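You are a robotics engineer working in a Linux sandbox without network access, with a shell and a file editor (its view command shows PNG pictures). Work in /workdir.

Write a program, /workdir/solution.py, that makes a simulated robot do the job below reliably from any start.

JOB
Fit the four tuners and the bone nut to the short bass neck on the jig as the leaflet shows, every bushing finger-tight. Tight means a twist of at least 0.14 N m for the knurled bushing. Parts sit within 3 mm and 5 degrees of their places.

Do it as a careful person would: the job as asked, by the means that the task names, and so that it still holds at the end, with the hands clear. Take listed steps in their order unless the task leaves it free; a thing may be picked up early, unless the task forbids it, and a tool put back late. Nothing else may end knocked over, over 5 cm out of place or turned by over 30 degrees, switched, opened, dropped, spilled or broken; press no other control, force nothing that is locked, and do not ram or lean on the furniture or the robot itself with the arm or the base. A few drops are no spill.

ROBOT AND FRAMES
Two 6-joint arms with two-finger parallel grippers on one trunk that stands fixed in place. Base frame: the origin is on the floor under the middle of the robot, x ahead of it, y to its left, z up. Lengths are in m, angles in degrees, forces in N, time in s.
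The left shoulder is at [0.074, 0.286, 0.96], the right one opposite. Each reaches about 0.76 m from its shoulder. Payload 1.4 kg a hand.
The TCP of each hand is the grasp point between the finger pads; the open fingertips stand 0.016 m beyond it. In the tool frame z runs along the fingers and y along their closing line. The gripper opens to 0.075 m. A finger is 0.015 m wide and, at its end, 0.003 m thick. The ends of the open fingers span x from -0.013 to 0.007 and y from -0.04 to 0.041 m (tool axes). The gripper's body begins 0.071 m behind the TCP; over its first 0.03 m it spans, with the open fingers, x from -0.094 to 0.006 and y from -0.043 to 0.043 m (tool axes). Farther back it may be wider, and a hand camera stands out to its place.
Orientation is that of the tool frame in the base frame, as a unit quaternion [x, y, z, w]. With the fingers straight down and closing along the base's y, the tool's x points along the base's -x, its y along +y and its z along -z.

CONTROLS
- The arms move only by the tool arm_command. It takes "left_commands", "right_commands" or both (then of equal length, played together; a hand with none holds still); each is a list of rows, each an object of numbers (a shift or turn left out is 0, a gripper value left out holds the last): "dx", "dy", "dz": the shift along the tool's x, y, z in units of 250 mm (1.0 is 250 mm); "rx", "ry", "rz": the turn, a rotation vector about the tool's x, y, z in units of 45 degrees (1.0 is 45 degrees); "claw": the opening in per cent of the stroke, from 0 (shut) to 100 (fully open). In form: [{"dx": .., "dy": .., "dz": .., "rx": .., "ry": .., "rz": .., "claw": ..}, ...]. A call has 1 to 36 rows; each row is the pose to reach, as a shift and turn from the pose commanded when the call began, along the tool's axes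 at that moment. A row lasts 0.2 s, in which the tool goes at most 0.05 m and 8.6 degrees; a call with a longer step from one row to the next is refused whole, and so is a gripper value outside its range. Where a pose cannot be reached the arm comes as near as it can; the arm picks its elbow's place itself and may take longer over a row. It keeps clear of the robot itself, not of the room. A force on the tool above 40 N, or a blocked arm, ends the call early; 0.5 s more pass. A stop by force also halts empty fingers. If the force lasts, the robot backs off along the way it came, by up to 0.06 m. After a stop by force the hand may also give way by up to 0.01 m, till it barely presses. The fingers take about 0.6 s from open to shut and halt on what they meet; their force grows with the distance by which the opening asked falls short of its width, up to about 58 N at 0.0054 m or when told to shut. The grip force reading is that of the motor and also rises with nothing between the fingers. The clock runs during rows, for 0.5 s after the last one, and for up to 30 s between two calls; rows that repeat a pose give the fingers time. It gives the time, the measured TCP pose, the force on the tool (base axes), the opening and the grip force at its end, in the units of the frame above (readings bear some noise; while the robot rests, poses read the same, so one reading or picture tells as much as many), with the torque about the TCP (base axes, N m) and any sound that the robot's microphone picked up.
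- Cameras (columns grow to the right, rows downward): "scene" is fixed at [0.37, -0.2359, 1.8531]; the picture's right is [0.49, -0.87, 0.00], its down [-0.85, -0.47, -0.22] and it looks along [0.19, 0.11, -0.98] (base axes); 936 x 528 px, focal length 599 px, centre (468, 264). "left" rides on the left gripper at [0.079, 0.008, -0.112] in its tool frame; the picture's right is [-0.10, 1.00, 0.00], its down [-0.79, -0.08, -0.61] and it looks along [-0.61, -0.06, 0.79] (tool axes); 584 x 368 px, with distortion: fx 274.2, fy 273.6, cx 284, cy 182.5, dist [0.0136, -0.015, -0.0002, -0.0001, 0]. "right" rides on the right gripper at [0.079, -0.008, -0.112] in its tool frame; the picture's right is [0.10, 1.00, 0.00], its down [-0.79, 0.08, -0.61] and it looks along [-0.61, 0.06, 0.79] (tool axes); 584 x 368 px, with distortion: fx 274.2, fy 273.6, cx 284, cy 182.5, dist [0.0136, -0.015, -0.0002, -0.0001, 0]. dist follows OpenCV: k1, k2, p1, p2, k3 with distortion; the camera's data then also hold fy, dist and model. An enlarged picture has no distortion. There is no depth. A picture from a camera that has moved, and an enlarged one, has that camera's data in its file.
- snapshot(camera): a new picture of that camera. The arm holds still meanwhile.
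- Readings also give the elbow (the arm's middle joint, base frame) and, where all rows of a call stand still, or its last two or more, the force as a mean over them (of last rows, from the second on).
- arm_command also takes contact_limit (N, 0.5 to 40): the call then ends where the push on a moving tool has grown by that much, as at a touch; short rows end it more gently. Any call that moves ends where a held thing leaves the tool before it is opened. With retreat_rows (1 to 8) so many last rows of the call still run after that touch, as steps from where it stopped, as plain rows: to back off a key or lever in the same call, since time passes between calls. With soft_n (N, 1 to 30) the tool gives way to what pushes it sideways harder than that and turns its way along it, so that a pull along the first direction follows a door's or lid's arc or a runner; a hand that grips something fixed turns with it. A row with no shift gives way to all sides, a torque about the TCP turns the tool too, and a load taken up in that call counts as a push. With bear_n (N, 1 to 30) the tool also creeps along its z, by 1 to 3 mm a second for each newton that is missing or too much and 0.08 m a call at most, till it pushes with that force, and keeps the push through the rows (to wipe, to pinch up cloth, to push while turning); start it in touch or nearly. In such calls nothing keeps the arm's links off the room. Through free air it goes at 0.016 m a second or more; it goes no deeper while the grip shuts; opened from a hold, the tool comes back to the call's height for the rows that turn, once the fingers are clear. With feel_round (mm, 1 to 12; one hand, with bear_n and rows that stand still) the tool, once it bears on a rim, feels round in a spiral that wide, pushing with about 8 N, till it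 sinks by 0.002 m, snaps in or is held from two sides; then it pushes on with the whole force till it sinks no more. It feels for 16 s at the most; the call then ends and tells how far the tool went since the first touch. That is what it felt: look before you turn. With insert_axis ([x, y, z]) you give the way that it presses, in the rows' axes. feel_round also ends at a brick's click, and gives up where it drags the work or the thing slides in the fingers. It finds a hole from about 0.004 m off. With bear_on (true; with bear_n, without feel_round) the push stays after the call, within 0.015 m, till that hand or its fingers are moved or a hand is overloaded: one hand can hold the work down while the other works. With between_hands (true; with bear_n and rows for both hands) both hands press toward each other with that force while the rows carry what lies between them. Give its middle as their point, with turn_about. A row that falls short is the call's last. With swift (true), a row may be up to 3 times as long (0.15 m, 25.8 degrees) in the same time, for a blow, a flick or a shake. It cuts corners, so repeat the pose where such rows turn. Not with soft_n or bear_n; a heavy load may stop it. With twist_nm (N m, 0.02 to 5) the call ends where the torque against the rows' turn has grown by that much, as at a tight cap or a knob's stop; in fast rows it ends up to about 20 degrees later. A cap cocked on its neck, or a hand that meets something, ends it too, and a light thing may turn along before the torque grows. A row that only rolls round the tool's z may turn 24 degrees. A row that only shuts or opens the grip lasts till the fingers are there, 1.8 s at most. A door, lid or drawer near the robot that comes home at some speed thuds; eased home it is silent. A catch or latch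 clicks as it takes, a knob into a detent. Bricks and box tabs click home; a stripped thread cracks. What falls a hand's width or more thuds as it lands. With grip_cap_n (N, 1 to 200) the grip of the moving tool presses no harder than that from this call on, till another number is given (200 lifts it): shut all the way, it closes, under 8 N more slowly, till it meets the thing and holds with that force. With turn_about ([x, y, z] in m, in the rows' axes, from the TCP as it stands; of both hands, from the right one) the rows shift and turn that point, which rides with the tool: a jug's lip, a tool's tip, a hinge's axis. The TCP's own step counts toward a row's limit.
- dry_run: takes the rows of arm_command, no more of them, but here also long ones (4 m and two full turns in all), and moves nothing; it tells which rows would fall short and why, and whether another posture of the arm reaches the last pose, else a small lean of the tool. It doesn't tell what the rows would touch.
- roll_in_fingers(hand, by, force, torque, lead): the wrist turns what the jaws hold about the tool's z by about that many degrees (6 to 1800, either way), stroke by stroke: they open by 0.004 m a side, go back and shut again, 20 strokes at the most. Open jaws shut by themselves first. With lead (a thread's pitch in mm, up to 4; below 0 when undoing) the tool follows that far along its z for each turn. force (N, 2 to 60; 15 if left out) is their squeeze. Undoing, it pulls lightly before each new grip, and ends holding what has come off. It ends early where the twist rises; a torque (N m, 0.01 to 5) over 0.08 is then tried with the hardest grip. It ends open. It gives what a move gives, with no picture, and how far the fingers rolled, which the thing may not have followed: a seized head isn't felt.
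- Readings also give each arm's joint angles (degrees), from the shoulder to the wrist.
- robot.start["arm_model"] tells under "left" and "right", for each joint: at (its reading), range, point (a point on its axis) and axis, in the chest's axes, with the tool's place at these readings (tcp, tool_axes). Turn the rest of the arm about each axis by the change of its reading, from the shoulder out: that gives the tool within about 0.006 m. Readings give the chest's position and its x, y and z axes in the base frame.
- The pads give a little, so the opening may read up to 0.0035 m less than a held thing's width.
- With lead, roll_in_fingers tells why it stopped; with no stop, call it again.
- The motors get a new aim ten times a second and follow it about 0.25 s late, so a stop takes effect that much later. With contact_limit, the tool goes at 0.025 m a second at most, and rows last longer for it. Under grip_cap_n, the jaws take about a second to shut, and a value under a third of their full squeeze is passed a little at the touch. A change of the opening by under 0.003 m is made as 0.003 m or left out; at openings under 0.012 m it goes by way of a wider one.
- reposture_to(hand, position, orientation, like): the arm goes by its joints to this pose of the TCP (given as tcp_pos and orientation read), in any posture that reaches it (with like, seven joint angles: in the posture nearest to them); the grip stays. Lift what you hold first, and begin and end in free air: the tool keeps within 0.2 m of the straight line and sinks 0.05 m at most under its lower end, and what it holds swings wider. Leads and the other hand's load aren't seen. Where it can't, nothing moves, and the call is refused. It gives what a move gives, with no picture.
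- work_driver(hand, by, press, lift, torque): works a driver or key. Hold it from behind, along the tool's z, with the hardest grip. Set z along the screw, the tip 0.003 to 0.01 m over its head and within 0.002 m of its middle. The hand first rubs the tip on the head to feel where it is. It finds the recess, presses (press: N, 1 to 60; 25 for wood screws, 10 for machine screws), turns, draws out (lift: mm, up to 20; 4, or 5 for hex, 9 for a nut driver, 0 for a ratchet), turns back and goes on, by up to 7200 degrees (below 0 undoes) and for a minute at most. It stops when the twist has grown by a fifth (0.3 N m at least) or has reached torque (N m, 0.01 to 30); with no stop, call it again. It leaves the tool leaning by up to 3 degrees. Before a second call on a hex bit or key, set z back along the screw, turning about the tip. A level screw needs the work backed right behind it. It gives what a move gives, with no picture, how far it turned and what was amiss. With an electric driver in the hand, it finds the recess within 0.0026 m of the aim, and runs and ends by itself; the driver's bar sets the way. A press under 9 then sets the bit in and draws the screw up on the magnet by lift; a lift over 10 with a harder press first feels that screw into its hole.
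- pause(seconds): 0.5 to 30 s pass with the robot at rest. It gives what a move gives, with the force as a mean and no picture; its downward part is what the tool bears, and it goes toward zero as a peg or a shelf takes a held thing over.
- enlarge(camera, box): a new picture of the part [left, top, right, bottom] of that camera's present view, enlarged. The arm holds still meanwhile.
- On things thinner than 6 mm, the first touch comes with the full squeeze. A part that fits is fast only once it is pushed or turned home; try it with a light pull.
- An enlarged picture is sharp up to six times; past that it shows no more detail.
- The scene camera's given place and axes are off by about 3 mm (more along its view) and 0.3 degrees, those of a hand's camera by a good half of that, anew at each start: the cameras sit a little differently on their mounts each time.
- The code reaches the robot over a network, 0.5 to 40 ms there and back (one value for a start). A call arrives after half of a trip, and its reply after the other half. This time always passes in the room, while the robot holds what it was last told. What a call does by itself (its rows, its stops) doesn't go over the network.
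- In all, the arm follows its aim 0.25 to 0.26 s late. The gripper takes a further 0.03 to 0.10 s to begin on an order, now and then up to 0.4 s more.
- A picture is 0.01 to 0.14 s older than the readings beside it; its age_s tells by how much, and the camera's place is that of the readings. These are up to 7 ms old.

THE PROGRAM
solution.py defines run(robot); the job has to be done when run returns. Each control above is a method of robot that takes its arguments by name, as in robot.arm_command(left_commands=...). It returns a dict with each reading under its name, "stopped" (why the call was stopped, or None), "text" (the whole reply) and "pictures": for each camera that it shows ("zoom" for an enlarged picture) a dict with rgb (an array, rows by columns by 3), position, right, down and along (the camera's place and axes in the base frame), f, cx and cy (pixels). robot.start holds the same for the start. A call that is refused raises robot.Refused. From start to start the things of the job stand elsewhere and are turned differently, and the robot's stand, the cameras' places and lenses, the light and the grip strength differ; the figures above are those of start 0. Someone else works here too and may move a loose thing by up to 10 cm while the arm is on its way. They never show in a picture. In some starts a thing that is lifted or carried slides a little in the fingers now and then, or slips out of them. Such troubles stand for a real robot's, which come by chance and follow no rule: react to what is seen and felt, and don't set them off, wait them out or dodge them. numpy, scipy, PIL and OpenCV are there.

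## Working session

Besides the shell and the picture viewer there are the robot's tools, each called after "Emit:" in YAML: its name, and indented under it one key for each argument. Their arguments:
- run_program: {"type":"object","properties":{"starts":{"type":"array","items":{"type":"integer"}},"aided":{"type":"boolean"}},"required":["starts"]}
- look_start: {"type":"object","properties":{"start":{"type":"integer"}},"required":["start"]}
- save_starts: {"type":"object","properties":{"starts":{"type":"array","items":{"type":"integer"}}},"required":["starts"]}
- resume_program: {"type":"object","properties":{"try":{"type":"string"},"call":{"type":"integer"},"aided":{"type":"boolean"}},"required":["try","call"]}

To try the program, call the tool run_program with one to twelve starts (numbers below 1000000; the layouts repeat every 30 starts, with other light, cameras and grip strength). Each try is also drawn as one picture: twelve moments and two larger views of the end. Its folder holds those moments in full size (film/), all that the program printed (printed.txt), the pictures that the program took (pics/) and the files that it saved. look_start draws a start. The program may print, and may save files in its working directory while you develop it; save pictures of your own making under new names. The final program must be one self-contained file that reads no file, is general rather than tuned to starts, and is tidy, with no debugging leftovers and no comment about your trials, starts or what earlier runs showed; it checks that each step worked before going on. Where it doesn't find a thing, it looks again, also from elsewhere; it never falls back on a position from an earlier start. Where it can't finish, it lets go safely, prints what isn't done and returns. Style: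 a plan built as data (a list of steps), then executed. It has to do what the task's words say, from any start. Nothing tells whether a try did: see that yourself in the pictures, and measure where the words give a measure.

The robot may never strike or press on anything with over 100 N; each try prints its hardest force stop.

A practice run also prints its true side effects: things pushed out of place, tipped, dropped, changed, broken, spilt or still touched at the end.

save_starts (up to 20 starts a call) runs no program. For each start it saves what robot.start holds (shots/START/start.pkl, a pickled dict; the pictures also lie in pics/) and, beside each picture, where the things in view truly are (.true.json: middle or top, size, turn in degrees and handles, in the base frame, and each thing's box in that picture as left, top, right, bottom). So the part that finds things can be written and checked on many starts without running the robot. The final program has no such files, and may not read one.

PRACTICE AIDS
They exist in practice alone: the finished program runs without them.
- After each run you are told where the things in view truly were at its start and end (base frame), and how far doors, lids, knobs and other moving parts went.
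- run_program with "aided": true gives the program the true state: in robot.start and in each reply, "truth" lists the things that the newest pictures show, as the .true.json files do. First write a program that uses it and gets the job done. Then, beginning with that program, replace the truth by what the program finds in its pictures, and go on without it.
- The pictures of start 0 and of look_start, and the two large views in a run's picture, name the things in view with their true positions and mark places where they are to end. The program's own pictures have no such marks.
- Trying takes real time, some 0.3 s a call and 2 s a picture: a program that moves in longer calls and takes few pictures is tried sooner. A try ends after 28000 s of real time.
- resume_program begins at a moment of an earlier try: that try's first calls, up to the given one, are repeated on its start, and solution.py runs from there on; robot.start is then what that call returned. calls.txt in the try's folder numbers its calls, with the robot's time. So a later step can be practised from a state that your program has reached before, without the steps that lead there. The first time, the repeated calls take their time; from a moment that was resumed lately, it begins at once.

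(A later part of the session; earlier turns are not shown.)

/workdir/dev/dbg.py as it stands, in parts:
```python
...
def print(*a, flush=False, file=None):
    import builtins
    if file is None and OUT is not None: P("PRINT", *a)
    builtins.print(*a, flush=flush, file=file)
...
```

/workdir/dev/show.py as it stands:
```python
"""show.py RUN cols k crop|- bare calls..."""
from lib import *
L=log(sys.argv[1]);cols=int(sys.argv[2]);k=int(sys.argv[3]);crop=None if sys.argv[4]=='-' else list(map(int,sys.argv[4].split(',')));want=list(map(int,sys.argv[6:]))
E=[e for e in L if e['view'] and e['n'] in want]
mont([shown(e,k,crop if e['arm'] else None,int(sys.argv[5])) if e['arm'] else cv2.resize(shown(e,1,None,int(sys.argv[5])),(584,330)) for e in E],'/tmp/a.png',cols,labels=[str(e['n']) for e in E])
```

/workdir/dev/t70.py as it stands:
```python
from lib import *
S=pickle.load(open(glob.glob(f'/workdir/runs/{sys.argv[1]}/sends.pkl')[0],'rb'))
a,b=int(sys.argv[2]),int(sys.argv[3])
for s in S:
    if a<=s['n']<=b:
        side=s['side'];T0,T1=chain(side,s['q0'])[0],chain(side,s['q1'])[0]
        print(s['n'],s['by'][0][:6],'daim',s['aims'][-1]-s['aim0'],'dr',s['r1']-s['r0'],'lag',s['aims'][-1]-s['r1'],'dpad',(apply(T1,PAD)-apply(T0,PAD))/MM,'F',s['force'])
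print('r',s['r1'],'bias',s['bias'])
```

View /tmp/a.png

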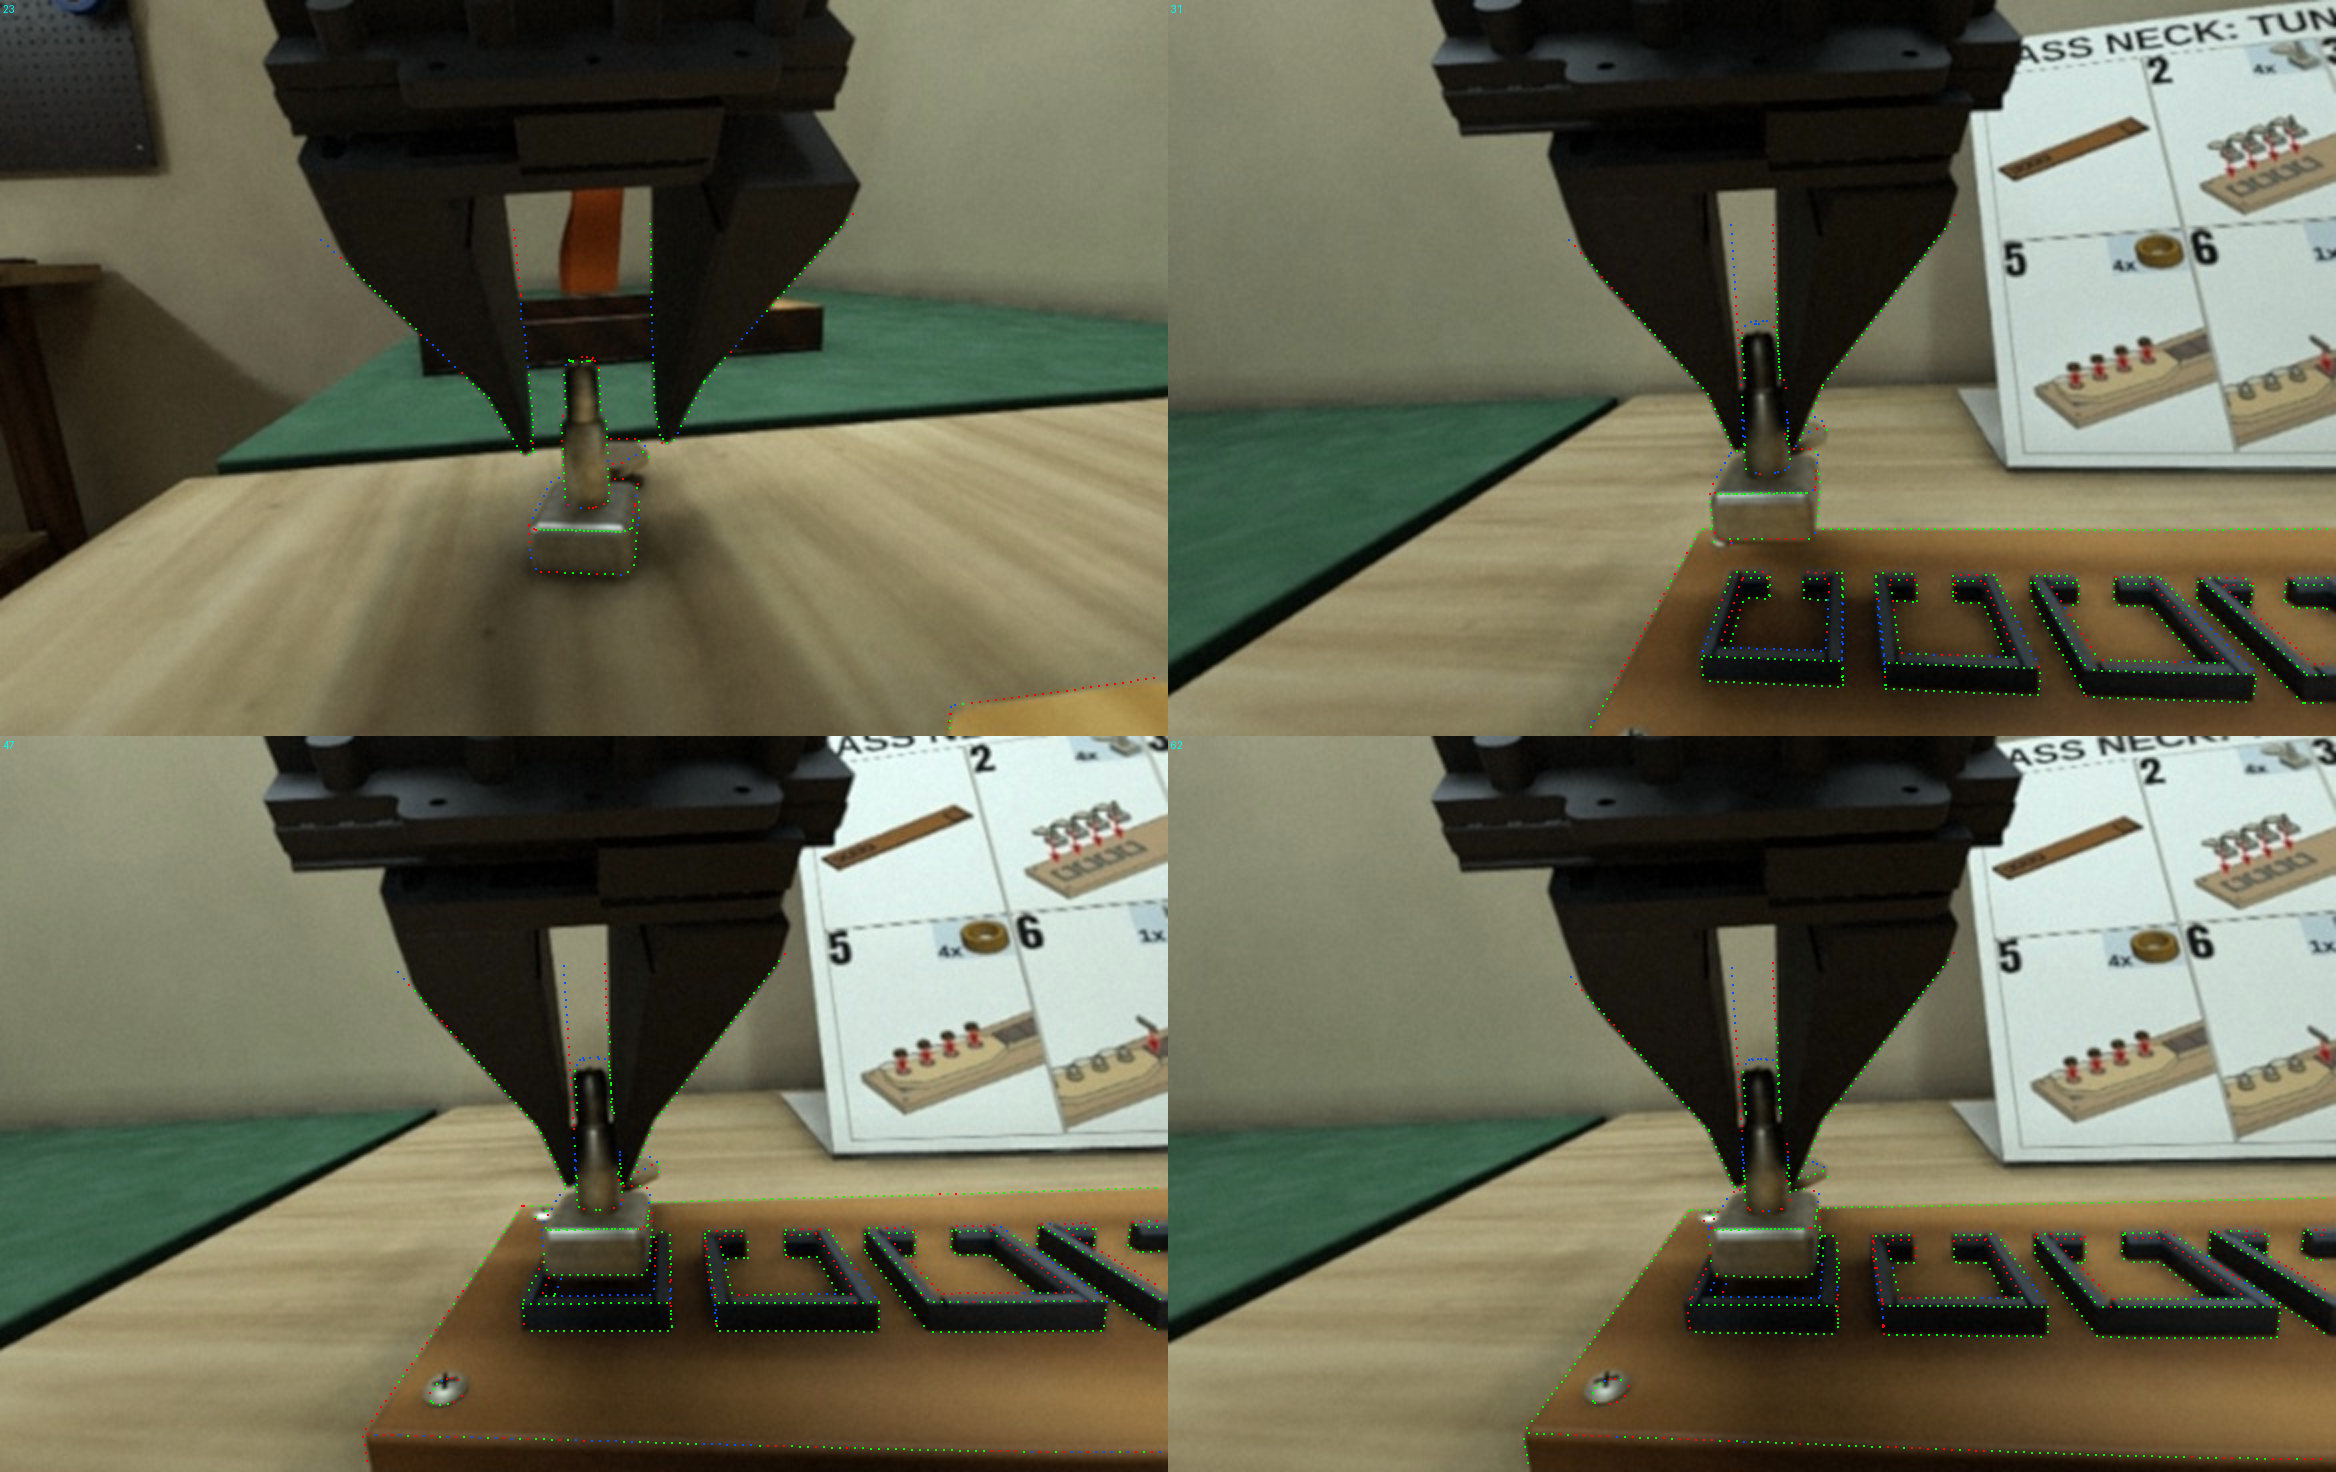

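```bash
cd /workdir; cat > dev/t81.py <<'E'
import glob,re,sys
kind=sys.argv[2]
for r in sorted(sum((glob.glob('/workdir/runs/%s*'%p) for p in sys.argv[1].split(',')),[])):
    out=[];leg=None;last=None;n=0;hs=[];pressed=False
    for l in open(r+'/log.txt'):
        if 'LEG '+kind in l and 'last' in l: leg=re.search(r'-> \S+ (y\S+ l\d+)',l).group(1);n=0;hs=[]
        if 'LEG' in l and (kind not in l or 'stage' in l): leg=None
        if not leg: continue
        if ' press' in l: n+=1;pressed=True
        if 'refit '+kind in l:
            last=[float(x) for x in re.search(r'at \[(.*)\]',l).group(1).split()]
            if pressed: hs.append(last[2]);pressed=False
        if ' fingers' in l and n:
            y=(last[1]+22.5)%45-22.5
            out.append('%s n%d (%.1f %.1f %.1f)%s'%(leg,n,last[0],y,last[2],hs[:-1][:3] if n>1 else ''));leg=None
    print(r[-11:],' | '.join(out))
E
python dev/t81.py 032,034 tuner; python dev/t81.py 032,034 nut;  awk '/STEP the nut/{f=1} f' runs/034_start12/log.txt | cut -c1-200 | tail -n +70 | head -60
```

```text
/032_start0 y-0 l48 n6 (-2.8 0.5 18.5)[27.9, 27.3, 27.3] | y-0 l52 n1 (0.7 -0.1 19.2) | y-0 l56 n2 (0.8 -0.2 18.5)[24.5] | y-18 l56 n1 (0.4 -0.1 20.7)
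/032_start1 y0 l36 n6 (-2.4 -0.5 19.7)[25.0, 21.4, 25.2] | y0 l32 n1 (0.1 -0.3 20.1) | y0 l32 n4 (-0.1 0.3 18.0)[24.8, 22.3, 24.8] | y36 l36 n3 (0.8 0.0 19.4)[21.7, 22.4]
032_start12 y24 l52 n5 (2.4 1.1 19.8)[26.1, 26.2, 24.4] | y-18 l52 n7 (-222.0 0.6 15.9)[23.6, 24.7, 23.4] | y-12 l52 n1 (0.0 0.4 19.9) | y6 l48 n1 (1.3 -0.2 20.0) | y6 l48 n5 (1.6 0.1 20.4)[23.7, 25.7, 22.0]
032_start13 y-42 l28 n1 (-1.3 0.4 18.8) | y-0 l20 n2 (-1.1 -0.4 18.7)[25.6] | y66 l36 n1 (-1.3 -0.3 18.7) | y-0 l24 n1 (-0.5 -0.5 17.8)
032_start14 y0 l36 n1 (-1.2 0.3 18.4) | y0 l32 n1 (-1.4 -0.4 18.4) | y24 l36 n1 (-0.2 -0.5 20.3) | y0 l36 n3 (1.6 0.1 19.1)[22.5, 23.8]
/032_start6 y-0 l44 n4 (-1.8 0.2 18.1)[26.0, 26.1, 25.8] | y-0 l44 n2 (-2.8 -0.3 19.6)[26.1] | y-24 l44 n1 (-1.6 0.0 18.5) | y-0 l44 n1 (-1.5 0.2 20.3)
/032_start7 y-1 l24 n1 (-0.1 0.5 18.1) | y-1 l20 n1 (-0.5 0.2 18.9) | y-1 l20 n1 (-0.2 0.3 19.4) | y-7 l20 n1 (-0.6 0.1 18.3)
/032_start8 y0 l44 n1 (-1.3 0.0 18.0) | y-18 l44 n1 (0.3 0.2 20.5) | y0 l44 n2 (-1.3 0.1 18.5)[26.8] | y0 l44 n3 (0.5 -0.1 18.3)[23.4, 24.1]
/034_start1 y36 l36 n1 (-1.2 -0.2 18.7) | y24 l32 n1 (-1.5 -0.1 18.4) | y0 l32 n1 (-0.6 -0.6 20.1) | y-18 l32 n1 (-0.7 0.4 19.3)
034_start10 y12 l32 n1 (0.2 -0.3 19.3) | y0 l32 n2 (-0.9 -0.3 20.4)[25.0] | y0 l32 n1 (-0.9 0.2 18.8) | y0 l32 n1 (-0.7 0.3 18.1)
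034_start11 y0 l48 n2 (-2.0 0.0 18.5)[27.0] | y0 l48 n2 (-1.2 0.3 19.1)[25.8] | y0 l52 n4 (-3.0 0.2 18.3)[24.6, 23.8, 24.5] | y0 l52 n1 (0.2 0.1 19.4)
034_start12 y24 l52 n1 (1.0 0.4 17.3) | y-18 l52 n1 (-0.1 0.0 20.3) | y6 l48 n1 (1.6 0.1 20.9) | y6 l48 n1 (1.6 0.0 18.5)
/034_start4 y-0 l36 n2 (-1.2 -0.5 20.0)[25.8] | y-0 l32 n2 (-1.4 -0.1 18.6)[24.9] | y-0 l32 n1 (0.2 -0.4 19.6) | y-0 l32 n1 (-0.7 -0.3 20.6)
/034_start5 y12 l40 n7 (-158.9 16.5 16.2)[27.9, 27.8, 27.4] | y-0 l44 n7 (-153.5 19.1 21.5)[0.0, 27.9, 28.4] | y-0 l44 n7 (-152.2 19.6 19.7)[0.0, 27.7, 28.1] | y-0 l44 n7 (-265.2 22.4 16.6)[0.0, 43.8, 45.6] | y24 l44 n1 (-0.1 0.6 18.4) | y6 l40 n1 (-0.3 -0.3 19.5)
/034_start7 y-1 l24 n1 (-0.4 0.7 17.9) | y-1 l20 n1 (-0.6 0.3 20.0) | y-1 l20 n1 (-0.3 0.0 17.6) | y-7 l20 n2 (-0.3 -1.0 19.8)[24.1]
/034_start8 y0 l44 n1 (-0.2 0.4 18.1) | y-18 l44 n1 (1.4 -0.3 16.7) | y0 l44 n1 (-0.2 -0.2 17.7) | y0 l44 n1 (-0.0 -0.3 18.1)
/032_start0 y-0 l52 n3 (-10.7 0.7 50.0)[54.9, 53.0]
/032_start1 
032_start12 y-0 l44 n3 (-11.6 0.0 47.3)[53.4, 52.7]
032_start13 y-0 l36 n3 (-11.7 0.7 48.5)[53.1, 53.4] | y-0 l24 n3 (-10.8 0.3 47.8)[52.8, 52.7] | y-0 l24 n2 (-12.5 0.1 47.7)[52.6]
032_start14 y0 l36 n2 (-10.6 0.3 49.9)[52.8]
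/032_start6 y-0 l44 n1 (-9.6 0.5 49.6) | y-0 l44 n3 (-12.0 0.3 47.4)[52.2, 52.6]
/032_start7 
/032_start8 
/034_start1 y0 l48 n2 (-12.6 0.1 47.8)[52.2]
034_start10 y0 l28 n1 (-12.4 -0.5 49.2)
034_start11 y0 l52 n1 (-9.9 -0.2 48.5)
034_start12 y-0 l44 n7 (-272.5 1.0 10.5)[53.0, 53.2, 53.3] | y-0 l44 n2 (-11.1 0.2 48.0)[-0.0, 53.4]
/034_start4 y-0 l28 n1 (-12.1 0.4 46.2)
/034_start5 
/034_start7 y-1 l20 n3 (-191.4 6.3 -0.0)[-0.0] | y-1 l52 n1 (-11.5 0.6 48.0)
/034_start8 y0 l44 n2 (-11.1 0.0 48.5)[53.0]
[436 667s] look l [-0.4 -0.  -0.6  0.   0.  -0. ] q 0.77 n 475 cpu 0.2 el 44/51 c -8
[436 667s]  refit nut [ 0. -0.  0. -0. -0. -0.] q 0.46 n 24 at [  -7.7 -180.5   57.9]
[436 667s]  settle [-1.   0.2  1.1  0.9  0.9  0.4]
[437 669s]  press [-1.3 -0.4 -4.5  0.1  0.4 -0. ] of 9.9 F [-1.6, 1.0, 2.2] part [704.4 237.7  53.4]
[438 669s] look l [ 0.1  0.2 -0.1 -0.  -0.   0. ] q 0.74 n 490 cpu 0.3 el 44/51 c -8
[438 669s]  refit nut [ 0.  0.  0.  0. -0. -0.] q 0.47 n 24 at [  -9.  -180.7   53.4]
[440 670s] look l [ 0.1  0.1  0.3 -0.  -0.   0. ] q 0.75 n 499 cpu 0.3 el 44/51 c -8
[440 670s]  refit nut [ 0.  0.  0.  0. -0.  0.] q 0.46 n 24 at [  -8.5 -180.7   53. ]
[442 672s] look l [ 0.1  0.2  0.5 -0.  -0.   0. ] q 0.73 n 478 cpu 0.2 el 43/50 c -8
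[442 672s]  refit nut [ 0.  0. -0.  0. -0. -0.] q 0.45 n 24 at [  -4.  -181.3   53.2]
[444 674s] look l [-0.4  0.2 -0.9 -0.   0.   0. ] q 0.74 n 475 cpu 0.2 el 43/50 c -8
[444 674s]  refit nut [ 0.  0.  0.  0. -0. -0.] q 0.42 n 24 at [  -5.6 -181.1   58.4]
[450 681s]  settle [-3.   0.7  0.6  0.8  1.3  0.4] -> [-0.5  0.2 -1.7  0.5  1.   0.2] 6 steps 
[451 681s] look l [-0.1  0.6 -0.4 -0.   0.   0. ] q 0.75 n 486 cpu 0.4 el 44/51 c -8
[451 681s]  refit nut [ 0.  0.  0.  0. -0. -0.] q 0.44 n 25 at [  -7.6 -180.    60.4]
[451 681s]  settle [-0.4 -0.4 -1.4  0.5  1.   0.2]
[452 683s]  press [-1.2  0.4 -7.9  0.1  0.7  0. ] of 12.4 F [-4.8, 1.3, 2.3] part [704.5 239.   52.4]
[453 683s] look l [ 0.3  0.2  0.6  0.  -0.   0. ] q 0.74 n 494 cpu 0.2 el 44/50 c -8
[453 683s]  refit nut [ 0. -0.  0. -0. -0. -0.] q 0.72 n 26 at [  -8.7 -179.4   53. ]
[455 685s] look l [ 0.2  0.3  0.3  0.  -0.   0. ] q 0.74 n 490 cpu 0.3 el 44/50 c -8
[455 685s]  refit nut [ 0. -0.  0. -0. -0. -0.] q 0.67 n 25 at [  -7.9 -179.6   53.3]
[456 686s]   ! stopped in row 3 (left hand): the force on the tool passed its limit at 40 N (the readings are from after the stop); the commanded pose is now the measured one []
[456 686s]   HALT time_s: 686.0 | left_tcp_pos: [0.7014, 0.2343, 0.8035] | left_orientation: [-0.022, 0.932, -0.004, 0.362] | left_ft_force: [-0.4, 0.3, 1.8] | left_mean force: [-7.04, 1.0, 6.97] | le
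[456 686s] PRINT the nut in its slot: the left arm was stopped: stopped in row 3 (left hand): the force on the tool passed its limit at 40 N (the readings are from after the stop); the commanded pose 
[458 690s] look l [-0.1 -0.6 -0.8  0.1  0.1 -0. ] q 0.82 n 409 cpu 0.5 el 68/70 c -8
[458 690s]  refit nut [0. 0. 0. 0. 0. 0.] q 0.18 n 24 at [-272.5 -539.    10.5]
[458 690s]  refit nut [0. 0. 0. 0. 0. 0.] q 0.21 n 26 at [-272.5 -539.    10.5]
[460 693s]  settle [ 9.5 -4.2  4.5 -1.6 -2.1  1.1] -> [ 1.3  0.9  1.6 -0.3  0.6 -0.3] 2 steps 
[461 695s]  press [ -2.5   3.8 -13.2   1.1   0.8   0. ] of 13.4 F [-1.5, 2.0, 2.8] part [ 445.6 -121.1    0.2]
[462 697s]  fingers 20.0 -> 19.9  0 N
[475 707s] SURVEY [('rest', 1), ('nut', 1)]
[475 707s] LEG nut left 440,-119 y-1 l44 -> 696,239 y-0 l44 w 4.8 tilt 0.0 last cost 0.9 cpu 0.1
[477 716s] look l [-0.8  0.1 -1.1  0.1  0.1  0.1] q 0.76 n 574 cpu 0.5 el 68/70 c -8
[477 716s]  refit nut [ 0.3 -0.1  0.  -0.   0.   0.2] q 0.55 n 44 at [-266.5 -538.9   -0. ]
[478 718s]  settle [ 2.9 -2.5  6.3 -0.8 -0.8  0.5] -> [ 1.2 -1.   5.2 -0.3 -0.4  0.4] 1 steps 
[480 720s] look l [-0.  -0.1  0.8 -0.   0.1  0. ] q 0.66 n 508 cpu 0.5 el 68/70 c -7
[480 720s]  refit nut [ 0.3 -0.1  0.  -0.   0.  -0. ] q 0.36 n 36 at [-266.2 -539.    -0. ]
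[482 722s]  settle [ 2.3 -0.3 -5.8 -0.1 -0.3  0.4] -> [ 0.3  0.5 -0.5 -0.1  0.6  0.1] 2 steps 
[483 725s]  fingers 0.0 -> 4.0  30 N
[486 730s] look l [ 0.5  3.   0.6 -0.1 -0.2  0.2] q 0.73 n 485 cpu 0.4 el 50/56 c -8
[486 730s]  refit nut [0. 0. 0. 0. 0. 0.] q 0.20 n 25 at [ -12.7 -173.7   80. ]
[486 730s]  refit nut [0. 0. 0. 0. 0. 0.] q 0.25 n 24 at [ -12.7 -173.7   80. ]
[489 734s]  settle [  9.1  -7.3 -21.   -0.   -1.6  -0.9] -> [ 1.  -0.3  0.6  1.7  0.5  0.5] 3 steps 
[490 734s] look l [ 0.5 -0.6  0.5  0.   0.  -0.1] q 0.74 n 477 cpu 0.4 el 51/56 c -8
[490 734s]  refit nut [-0.  -0.2  0.3 -0.1  0.  -0. ] q 0.39 n 26 at [  -9.1 -180.9   59.1]
[491 735s]  settle [ 0.7  0.5 -0.1  1.8  0.5  0.6] -> [ 0.5 -0.4  0.1  1.8  0.4  0.5] 1 steps 
[492 735s] look l [ 0.1 -0.6  0.2  0.  -0.  -0.1] q 0.75 n 473 cpu 0.5 el 51/56 c -8
[492 735s]  refit nut [ 0.  -0.1  0.4 -0.   0.   0. ] q 0.41 n 26 at [  -8.9 -180.7   59.5]
[492 735s]  settle [ 0.6  0.3 -0.5  1.8  0.3  0.6]
[493 738s]  press [-1.4  0.2 -6.   0.1  0.5  0. ] of 11.5 F [-3.0, -0.6, 1.8] part [703.1 238.1  53.4]
[494 738s] look l [ 0.2 -0.3 -0.1  0.  -0.  -0. ] q 0.77 n 494 cpu 0.5 el 51/56 c -8
[494 738s]  refit nut [ 0.  -0.1  0.  -0.  -0.  -0. ] q 0.46 n 25 at [ -10.2 -180.8   53.4]
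[496 740s] look l [ 0.2 -0.4  0.2 -0.  -0.  -0. ] q 0.75 n 495 cpu 0.5 el 51/56 c -8
[496 740s]  refit nut [ 0.  -0.  -0.1  0.  -0.1 -0. ] q 0.48 n 25 at [  -9.3 -180.7   53. ]
[498 741s] look l [ 0.2 -0.6  0.4 -0.  -0.  -0. ] q 0.75 n 481 cpu 0.4 el 51/56 c -8
[498 741s]  refit nut [ 0.  -0.  -0.2  0.  -0.1 -0. ] q 0.47 n 24 at [  -6.4 -180.9   52.9]
[500 743s] look l [-0.3 -0.1 -0.8  0.   0.  -0. ] q 0.75 n 486 cpu 0.4 el 51/56 c -8
[500 743s]  refit nut [ 0.  -0.  -0.1  0.  -0.1  0. ] q 0.49 n 25 at [  -8.4 -181.    53.4]
[502 746s]  settle [-1.5  0.8  5.6  1.7  1.   0.6] -> [-0.2 -0.3  1.3  1.4  0.7  0.4] 2 steps 
[503 746s] look l [-0.3 -0.1 -0.3 -0.   0.  -0. ] q 0.75 n 484 cpu 0.5 el 50/56 c -8
```

```bash
cd /workdir; grep -nE "PRINT|LEG|SURVEY|press|fingers|HALT|ABOVE" runs/034_start5/log.txt | cut -c1-190 | sed -n '20,90p'
```

```text
159:[179 199s]  press [ 0.9 -0.  -1.  -0.  -0.1 -0.1] of 10.7 F [-3.4, -1.4, 2.6] part [660.  412.8  27.6]
169:[187 206s]  press [ 0.2 -0.1 -0.1  0.  -0.1 -0. ] of 10.0 F [-1.4, -0.4, 2.1] part [663.9 413.7  27.9]
182:[201 219s]  press [-0.6  0.2 -2.7 -0.   0.2  0. ] of 12.0 F [-4.1, -0.8, 2.4] part [658.6 412.9  27.3]
189:[207 224s] PRINT tuner 1 in its pocket: the tuner does not go into its place
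193:[211 231s]  press [ -5.4  -1.8 -17.2  -0.6   1.9  -0. ] of 20.2 F [-2.7, -0.6, 2.5] part [504.8 524.7   2.8]
194:[212 232s]  fingers 26.8 -> 26.9  0 N
195:[224 240s] SURVEY [('washer', 4), ('tuner', 4), ('bushing', 4), ('neck', 1), ('rest', 1), ('nut', 1)]
196:[224 240s] LEG tuner left 504,521 y76 l44 -> 654,413 y-0 l44 w 11.8 tilt 0.0 last cost 0.9 cpu 2.1
203:[233 263s]  fingers 4.8 -> 10.8  37 N
213:[246 279s]  press [-0.1 -0.  -5.1 -0.1  0.3  0. ] of 14.3 F [-5.5, -1.7, 2.6] part [661.6 413.7  27.2]
226:[258 290s]  press [ 0.6  0.5 -1.5  0.  -0.   0. ] of 11.7 F [-4.4, -0.6, 3.2] part [661.6 413.9  28.3]
236:[266 297s]  press [-1.1 -0.1 -4.9 -0.2  0.4 -0. ] of 15.3 F [-0.6, 0.0, 1.7] part [663.4 413.8  28.4]
249:[277 307s]  press [ 0.4 -0.1 -2.4 -0.   0.1 -0. ] of 11.4 F [-3.7, -0.2, 1.3] part [659.9 413.2  27. ]
262:[291 320s]  press [-0.4  0.3 -6.6 -0.1  0.3  0. ] of 16.0 F [-3.7, -0.2, 3.2] part [664.5 414.4  27.4]
275:[304 332s]  press [-1.1  0.1 -3.2 -0.1  0.4  0. ] of 11.4 F [-2.2, 0.7, 2.0] part [656.7 413.1  26.1]
283:[310 336s]   HALT time_s: 335.7 | left_tcp_pos: [0.6525, 0.4127, 0.7708] | left_orientation: [0.001, 0.939, 0.0, 0.344] | left_ft_force: [-2.3, -0.7, 3.8] | left_mean force: [-8.06, -1.5
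284:[310 336s] PRINT tuner 1 in its pocket: the left arm was stopped: stopped in row 1 (left hand): the force on the tool passed its limit at 40 N (the readings are from after the stop); the
289:[314 343s]  press [ -6.4  -2.3 -20.2  -0.8   2.3  -0.1] of 20.2 F [-1.8, -0.9, 0.5] part [506.1 525.5  -0.1]
290:[315 345s]  fingers 45.9 -> 46.0  0 N
291:[328 353s] SURVEY [('washer', 4), ('bushing', 4), ('tuner', 3), ('neck', 1), ('rest', 1), ('nut', 1)]
292:[328 353s] LEG tuner left 393,396 y-39 l44 -> 654,413 y-0 l44 w 11.8 tilt 0.0 last cost 0.9 cpu 2.2
299:[335 375s]  fingers 4.8 -> 10.8  37 N
313:[398 447s]  press [ 5.5  4.6 -4.1  0.5 -1.3  0.3] of 29.6 F [-3.6, 0.9, 4.5] part [681.9 421.6  43.7]
333:[465 518s]  press [ 7.1  3.2 -3.3  0.4 -1.6  0.1] of 28.5 F [-5.2, 0.7, 3.9] part [684.5 420.7  43.4]
353:[532 588s]  press [ 7.6  3.  -3.1  0.6 -2.1  0.2] of 29.8 F [-2.1, -0.1, 4.7] part [688.7 421.7  45. ]
376:[597 657s]  press [ 1.5  0.8  0.1  0.1 -0.5  0. ] of 21.1 F [-6.2, 0.4, 7.1] part [669.9 420.   39.2]
401:[664 728s]  press [ 3.7  1.  -0.6  0.2 -1.   0. ] of 19.1 F [-4.1, -0.4, 5.8] part [674.2 416.1  36.6]
427:[730 797s]  press [ 4.   1.   0.4  0.2 -1.1 -0. ] of 18.0 F [-4.4, -1.0, 3.6] part [667.3 415.6  36.6]
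436:[736 802s] PRINT tuner 1 in its pocket: the tuner does not go into its place
440:[740 809s]  press [ 0.8 -2.4 -2.3 -1.3 -0.8 -0.5] of 15.0 F [-3.9, 0.9, 12.5] part [407.4 394.1  12.8]
441:[741 811s]  fingers 26.1 -> 26.0  0 N
442:[753 818s] SURVEY [('washer', 4), ('bushing', 4), ('tuner', 2), ('neck', 1), ('rest', 1), ('nut', 1)]
443:[753 818s] LEG tuner left 411,314 y-79 l44 -> 655,411 y24 l44 w 11.8 tilt 0.0 last cost 0.9 cpu 2.4
450:[762 842s]  fingers 4.8 -> 10.8  36 N
457:[769 853s]  press [ -1.7  -0.2 -10.8  -0.1   0.8  -0. ] of 14.4 F [-0.5, 0.2, 0.3] part [659.8 413.   21.5]
462:[773 856s]  fingers 30.0 -> 29.9  0 N
466:[775 858s] LEG tuner left 373,192 y-87 l40 -> 655,367 y6 l40 w 11.8 tilt 0.0 last cost 0.8 cpu 2.6
473:[784 876s]  fingers 4.8 -> 10.8  36 N
480:[792 888s]  press [-1.9 -0.3 -9.5 -0.1  0.8 -0. ] of 11.4 F [-1.5, -0.3, 1.4] part [659.5 367.4  19.8]
483:[794 890s]  fingers 30.0 -> 29.9  0 N
487:[796 892s] PRINT tuner 3 in its pocket: no loose tuner is to be seen
488:[797 894s]  fingers 41.9 -> 41.9  0 N
489:[809 902s] SURVEY [('washer', 4), ('bushing', 4), ('neck', 1), ('rest', 1), ('nut', 1)]
490:[809 902s] PRINT tuner 3 in its pocket: no loose tuner is to be seen
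491:[818 902s] SURVEY [('washer', 4), ('bushing', 4), ('neck', 1), ('rest', 1), ('nut', 1)]
492:[818 902s] PRINT tuner 3 in its pocket: no loose tuner is to be seen
493:[827 902s] SURVEY [('washer', 4), ('bushing', 4), ('neck', 1), ('rest', 1), ('nut', 1)]
494:[827 902s] PRINT tuner 3 in its pocket: no loose tuner is to be seen
495:[836 902s] SURVEY [('washer', 4), ('bushing', 4), ('neck', 1), ('rest', 1), ('nut', 1)]
496:[836 902s] PRINT tuner 3 in its pocket: no loose tuner is to be seen
```

```bash
cd /workdir; sed -n '272,312p' runs/034_start5/log.txt | cut -c1-420; cd dev; python t70.py 034_start5 302 316; python show.py 034_start5 3 1 - 0 305 307 309 312 338 399
```

```text
[303 329s] look l [-0.2  0.  -0.3  0.   0.  -0.1] q 0.75 n 710 cpu 0.2 el 66/77 c -22
[303 329s]  refit tuner [-0.  -0.1  1.2 -0.1  0.3  0.4] q 0.59 n 98 at [-1.9  0.1 29.4]
[303 329s]  settle [ 0.8 -0.3  1.6  1.  -0.1 -0.3]
[304 332s]  press [-1.1  0.1 -3.2 -0.1  0.4  0. ] of 11.4 F [-2.2, 0.7, 2.0] part [656.7 413.1  26.1]
[305 332s] look l [ 0.   0.   0.2  0.   0.  -0. ] q 0.74 n 695 cpu 0.2 el 66/77 c -22
[305 332s]  refit tuner [ 0.1 -0.1  0.1 -0.1 -0.1  0.2] q 0.60 n 98 at [-3.   0.1 26.4]
[307 333s] look l [-0.   0.   0.2 -0.   0.  -0. ] q 0.74 n 711 cpu 0.2 el 66/77 c -22
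[307 333s]  refit tuner [-0.  -0.2 -2.5 -0.2 -0.4  0.1] q 0.60 n 97 at [-3.4 -0.  23.2]
[309 335s] look l [ 0.1  0.2  0.3  0.  -0.  -0. ] q 0.75 n 685 cpu 0.2 el 66/76 c -22
[309 335s]  refit tuner [ 0.1  0.2  0.3  0.2  0.  -0.3] q 0.73 n 84 at [-2.1  0.  18.2]
[310 336s]   ! stopped in row 1 (left hand): the force on the tool passed its limit at 40 N (the readings are from after the stop); the commanded pose is now the measured one []
[310 336s]   HALT time_s: 335.7 | left_tcp_pos: [0.6525, 0.4127, 0.7708] | left_orientation: [0.001, 0.939, 0.0, 0.344] | left_ft_force: [-2.3, -0.7, 3.8] | left_mean force: [-8.06, -1.55, 7.24] | left_moment: [0.06, -0.03, 0.05] | left_grip_width: 0.0299 | left_grip_force: 0.1
[310 336s] PRINT tuner 1 in its pocket: the left arm was stopped: stopped in row 1 (left hand): the force on the tool passed its limit at 40 N (the readings are from after the stop); the commanded pose is now the measured one
[312 340s] look l [ 0.3  1.2  0.6 -0.1 -0.1  0.1] q 0.76 n 37 cpu 0.1 el 88/96 c -22
[312 340s]  refit tuner [0. 0. 0. 0. 0. 0.] q 0.13 n 126 at [-152.2  109.6   19.7]
[312 340s]  refit tuner [0. 0. 0. 0. 0. 0.] q 0.26 n 125 at [-152.2  109.6   19.7]
[313 341s]  settle [ 6.   6.6 -4.7  1.1 -1.8  1. ] -> [-0.   0.9 -5.2 -0.3  0.1 -0.4] 1 steps 
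[314 343s]  press [ -6.4  -2.3 -20.2  -0.8   2.3  -0.1] of 20.2 F [-1.8, -0.9, 0.5] part [506.1 525.5  -0.1]
[315 345s]  fingers 45.9 -> 46.0  0 N
[328 353s] SURVEY [('washer', 4), ('bushing', 4), ('tuner', 3), ('neck', 1), ('rest', 1), ('nut', 1)]
[328 353s] LEG tuner left 393,396 y-39 l44 -> 654,413 y-0 l44 w 11.8 tilt 0.0 last cost 0.9 cpu 2.2
[330 367s] look l [-1.2 -0.3  2.1 -0.1  0.4 -0. ] q 0.74 n 937 cpu 0.5 el 129/134 c -22
[330 367s]  refit tuner [ 0.7 -0.7  0.   0.   0.   0.2] q 0.59 n 131 at [-261.4  -21.7    0. ]
[331 369s]  settle [ 3.2 -1.8 -2.6  0.2 -0.5 -0.5] -> [-1.1 -1.3 -2.7 -0.3  0.3 -0.1] 1 steps 
[333 371s] look l [-0.8 -0.   0.2  0.1  0.1 -0.1] q 0.75 n 822 cpu 0.5 el 129/133 c -22
[333 371s]  refit tuner [ 0.2 -0.  -0.   0.   0.  -0.1] q 0.62 n 129 at [-261.2  -21.7    0. ]
[334 372s]  settle [-3.4 -3.  -6.6 -0.7  1.  -0.1] -> [-0.7 -1.  -0.5 -0.1  0.2  0. ] 1 steps 
[335 375s]  fingers 4.8 -> 10.8  37 N
[338 380s] look l [ 0.6  0.2 -1.4  0.1  0.  -0.1] q 0.75 n 710 cpu 0.4 el 62/73 c -21
[338 380s]  refit tuner [-0.   0.1  1.6 -0.1  0.4 -0.4] q 0.53 n 107 at [-15.8   3.4  45.7]
[352 396s]  settle [ 22.8  -1.9 -14.7  -0.1  -5.2  -0.1] -> [22.  -4.8 -3.7  1.2 -4.6 -0.4] 14 steps FAILED
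[353 396s] look l [-0.1  2.   0.3 -0.  -0.   0.1] q 0.74 n 654 cpu 0.3 el 63/73 c -21
[353 396s]  refit tuner [-0.1  0.   0.1 -0.   0.1 -0.3] q 0.48 n 101 at [-18.5   7.7  35.1]
[367 412s]  settle [22.3 -6.8 -4.1  1.2 -4.7 -0.2] -> [ 10.1 -12.6  -6.7  -1.   -3.1  -1.6] 14 steps FAILED
[368 412s] look l [-0.7 -0.3  0.3  0.   0.1 -0. ] q 0.72 n 690 cpu 0.3 el 60/72 c -22
[368 412s]  refit tuner [-0.1 -0.2 -0.7  0.1  0.2  0. ] q 0.53 n 108 at [-6.3 13.1 37.3]
[382 428s]  settle [ 10.7 -12.1  -6.3  -1.1  -3.2  -1.6] -> [ -8.7  -5.3 -15.4   0.2   1.2  -0.1] 14 steps FAILED
[383 428s] look l [ 1.2 -0.5  0.3  0.1 -0.2  0.1] q 0.68 n 687 cpu 0.2 el 60/72 c -22
[383 428s]  refit tuner [0. 0. 0. 0. 0. 0.] q 0.27 n 103 at [16.9  6.3 46.7]
[383 428s]  refit tuner [0. 0. 0. 0. 0. 0.] q 0.37 n 87 at [16.9  6.3 46.7]
[397 445s]  settle [ -9.9  -4.7 -15.7   0.1   1.3  -0.2] -> [ -8.5  -2.2 -16.6   0.8   1.5   0.2] 14 steps FAILED
302 step daim [-0.01 -0.08  0.16  0.18  0.65  0.71] dr [-0.04  0.06 -0.1   0.51  0.01  0.3 ] lag [-0.02 -0.73 -0.15  0.43 -0.15  0.48] dpad [-1.6  -0.15 -1.11] F [1.6, -0.4, -1.4]
304 press daim [-0.04  3.01 -0.03 -0.99 -0.   -0.42] dr [-0.04  0.31 -0.01  0.09 -0.02 -0.1 ] lag [-0.02  1.97 -0.18 -0.65 -0.13  0.15] dpad [-1.33  0.15 -3.39] F [-2.2, 0.7, 2.0]
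306 bear daim [ 0.    0.81  0.   -0.   -0.    0.  ] dr [-0.01  0.09  0.01  0.01  0.   -0.  ] lag [-0.    2.7  -0.19 -0.66 -0.14  0.15] dpad [-0.36  0.09 -0.94] F [-6.7, -0.6, 5.0]
308 bear daim [-0.    1.22 -0.    0.    0.    0.  ] dr [ 0.09  0.87 -0.29 -0.61 -0.19  0.1 ] lag [-0.09  3.05  0.11 -0.05  0.06  0.05] dpad [ 1.39 -1.37 -5.65] F [-8.6, -1.1, 7.1]
311 follow daim [ -4.89 -13.76  22.14   8.8   45.91  57.66] dr [ -4.53 -14.81  22.42   9.22  45.48  57.2 ] lag [-0.36  1.05 -0.28 -0.42  0.43  0.46] dpad [-150.28  106.36   18.8 ] F [0.3, 0.0, 0.4]
313 step daim [ 0.31  0.97  0.19 -2.59  1.68  0.77] dr [ 0.17  0.62 -0.02 -2.12  1.3   1.1 ] lag [-0.23  1.4  -0.08 -0.88  0.81  0.13] dpad [ 6.01  3.57 -0.95] F [-0.2, 0.0, 1.5]
314 press daim [ 0.18  2.24  0.03  0.86 -0.91 -0.14] dr [-0.12  2.41 -0.09  0.2  -0.1  -0.1 ] lag [ 0.07  1.23  0.05 -0.23 -0.01  0.09] dpad [ -8.26  -1.65 -19.71] F [-1.8, -0.9, 0.5]
315 finger daim [0. 0. 0. 0. 0. 0.] dr [ 0.01 -0.02  0.05 -0.03 -0.01  0.01] lag [ 0.06  1.25 -0.   -0.2  -0.    0.08] dpad [-0.1  -0.13 -0.08] F [-1.1, -0.4, 0.2]
316 follow daim [ 1.68 -5.57  1.99  3.25  1.33  2.2 ] dr [ 1.55 -3.02  1.32  2.92  0.39  2.  ] lag [ 0.19 -1.3   0.66  0.13  0.94  0.28] dpad [ -2.74 -14.08  15.74] F [1.7, 0.3, -0.3]
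r [-73.42 -18.79 113.26  70.16  91.82   5.7 ] bias [-0.02  0.14  0.    0.09 -0.04 -0.07]
```

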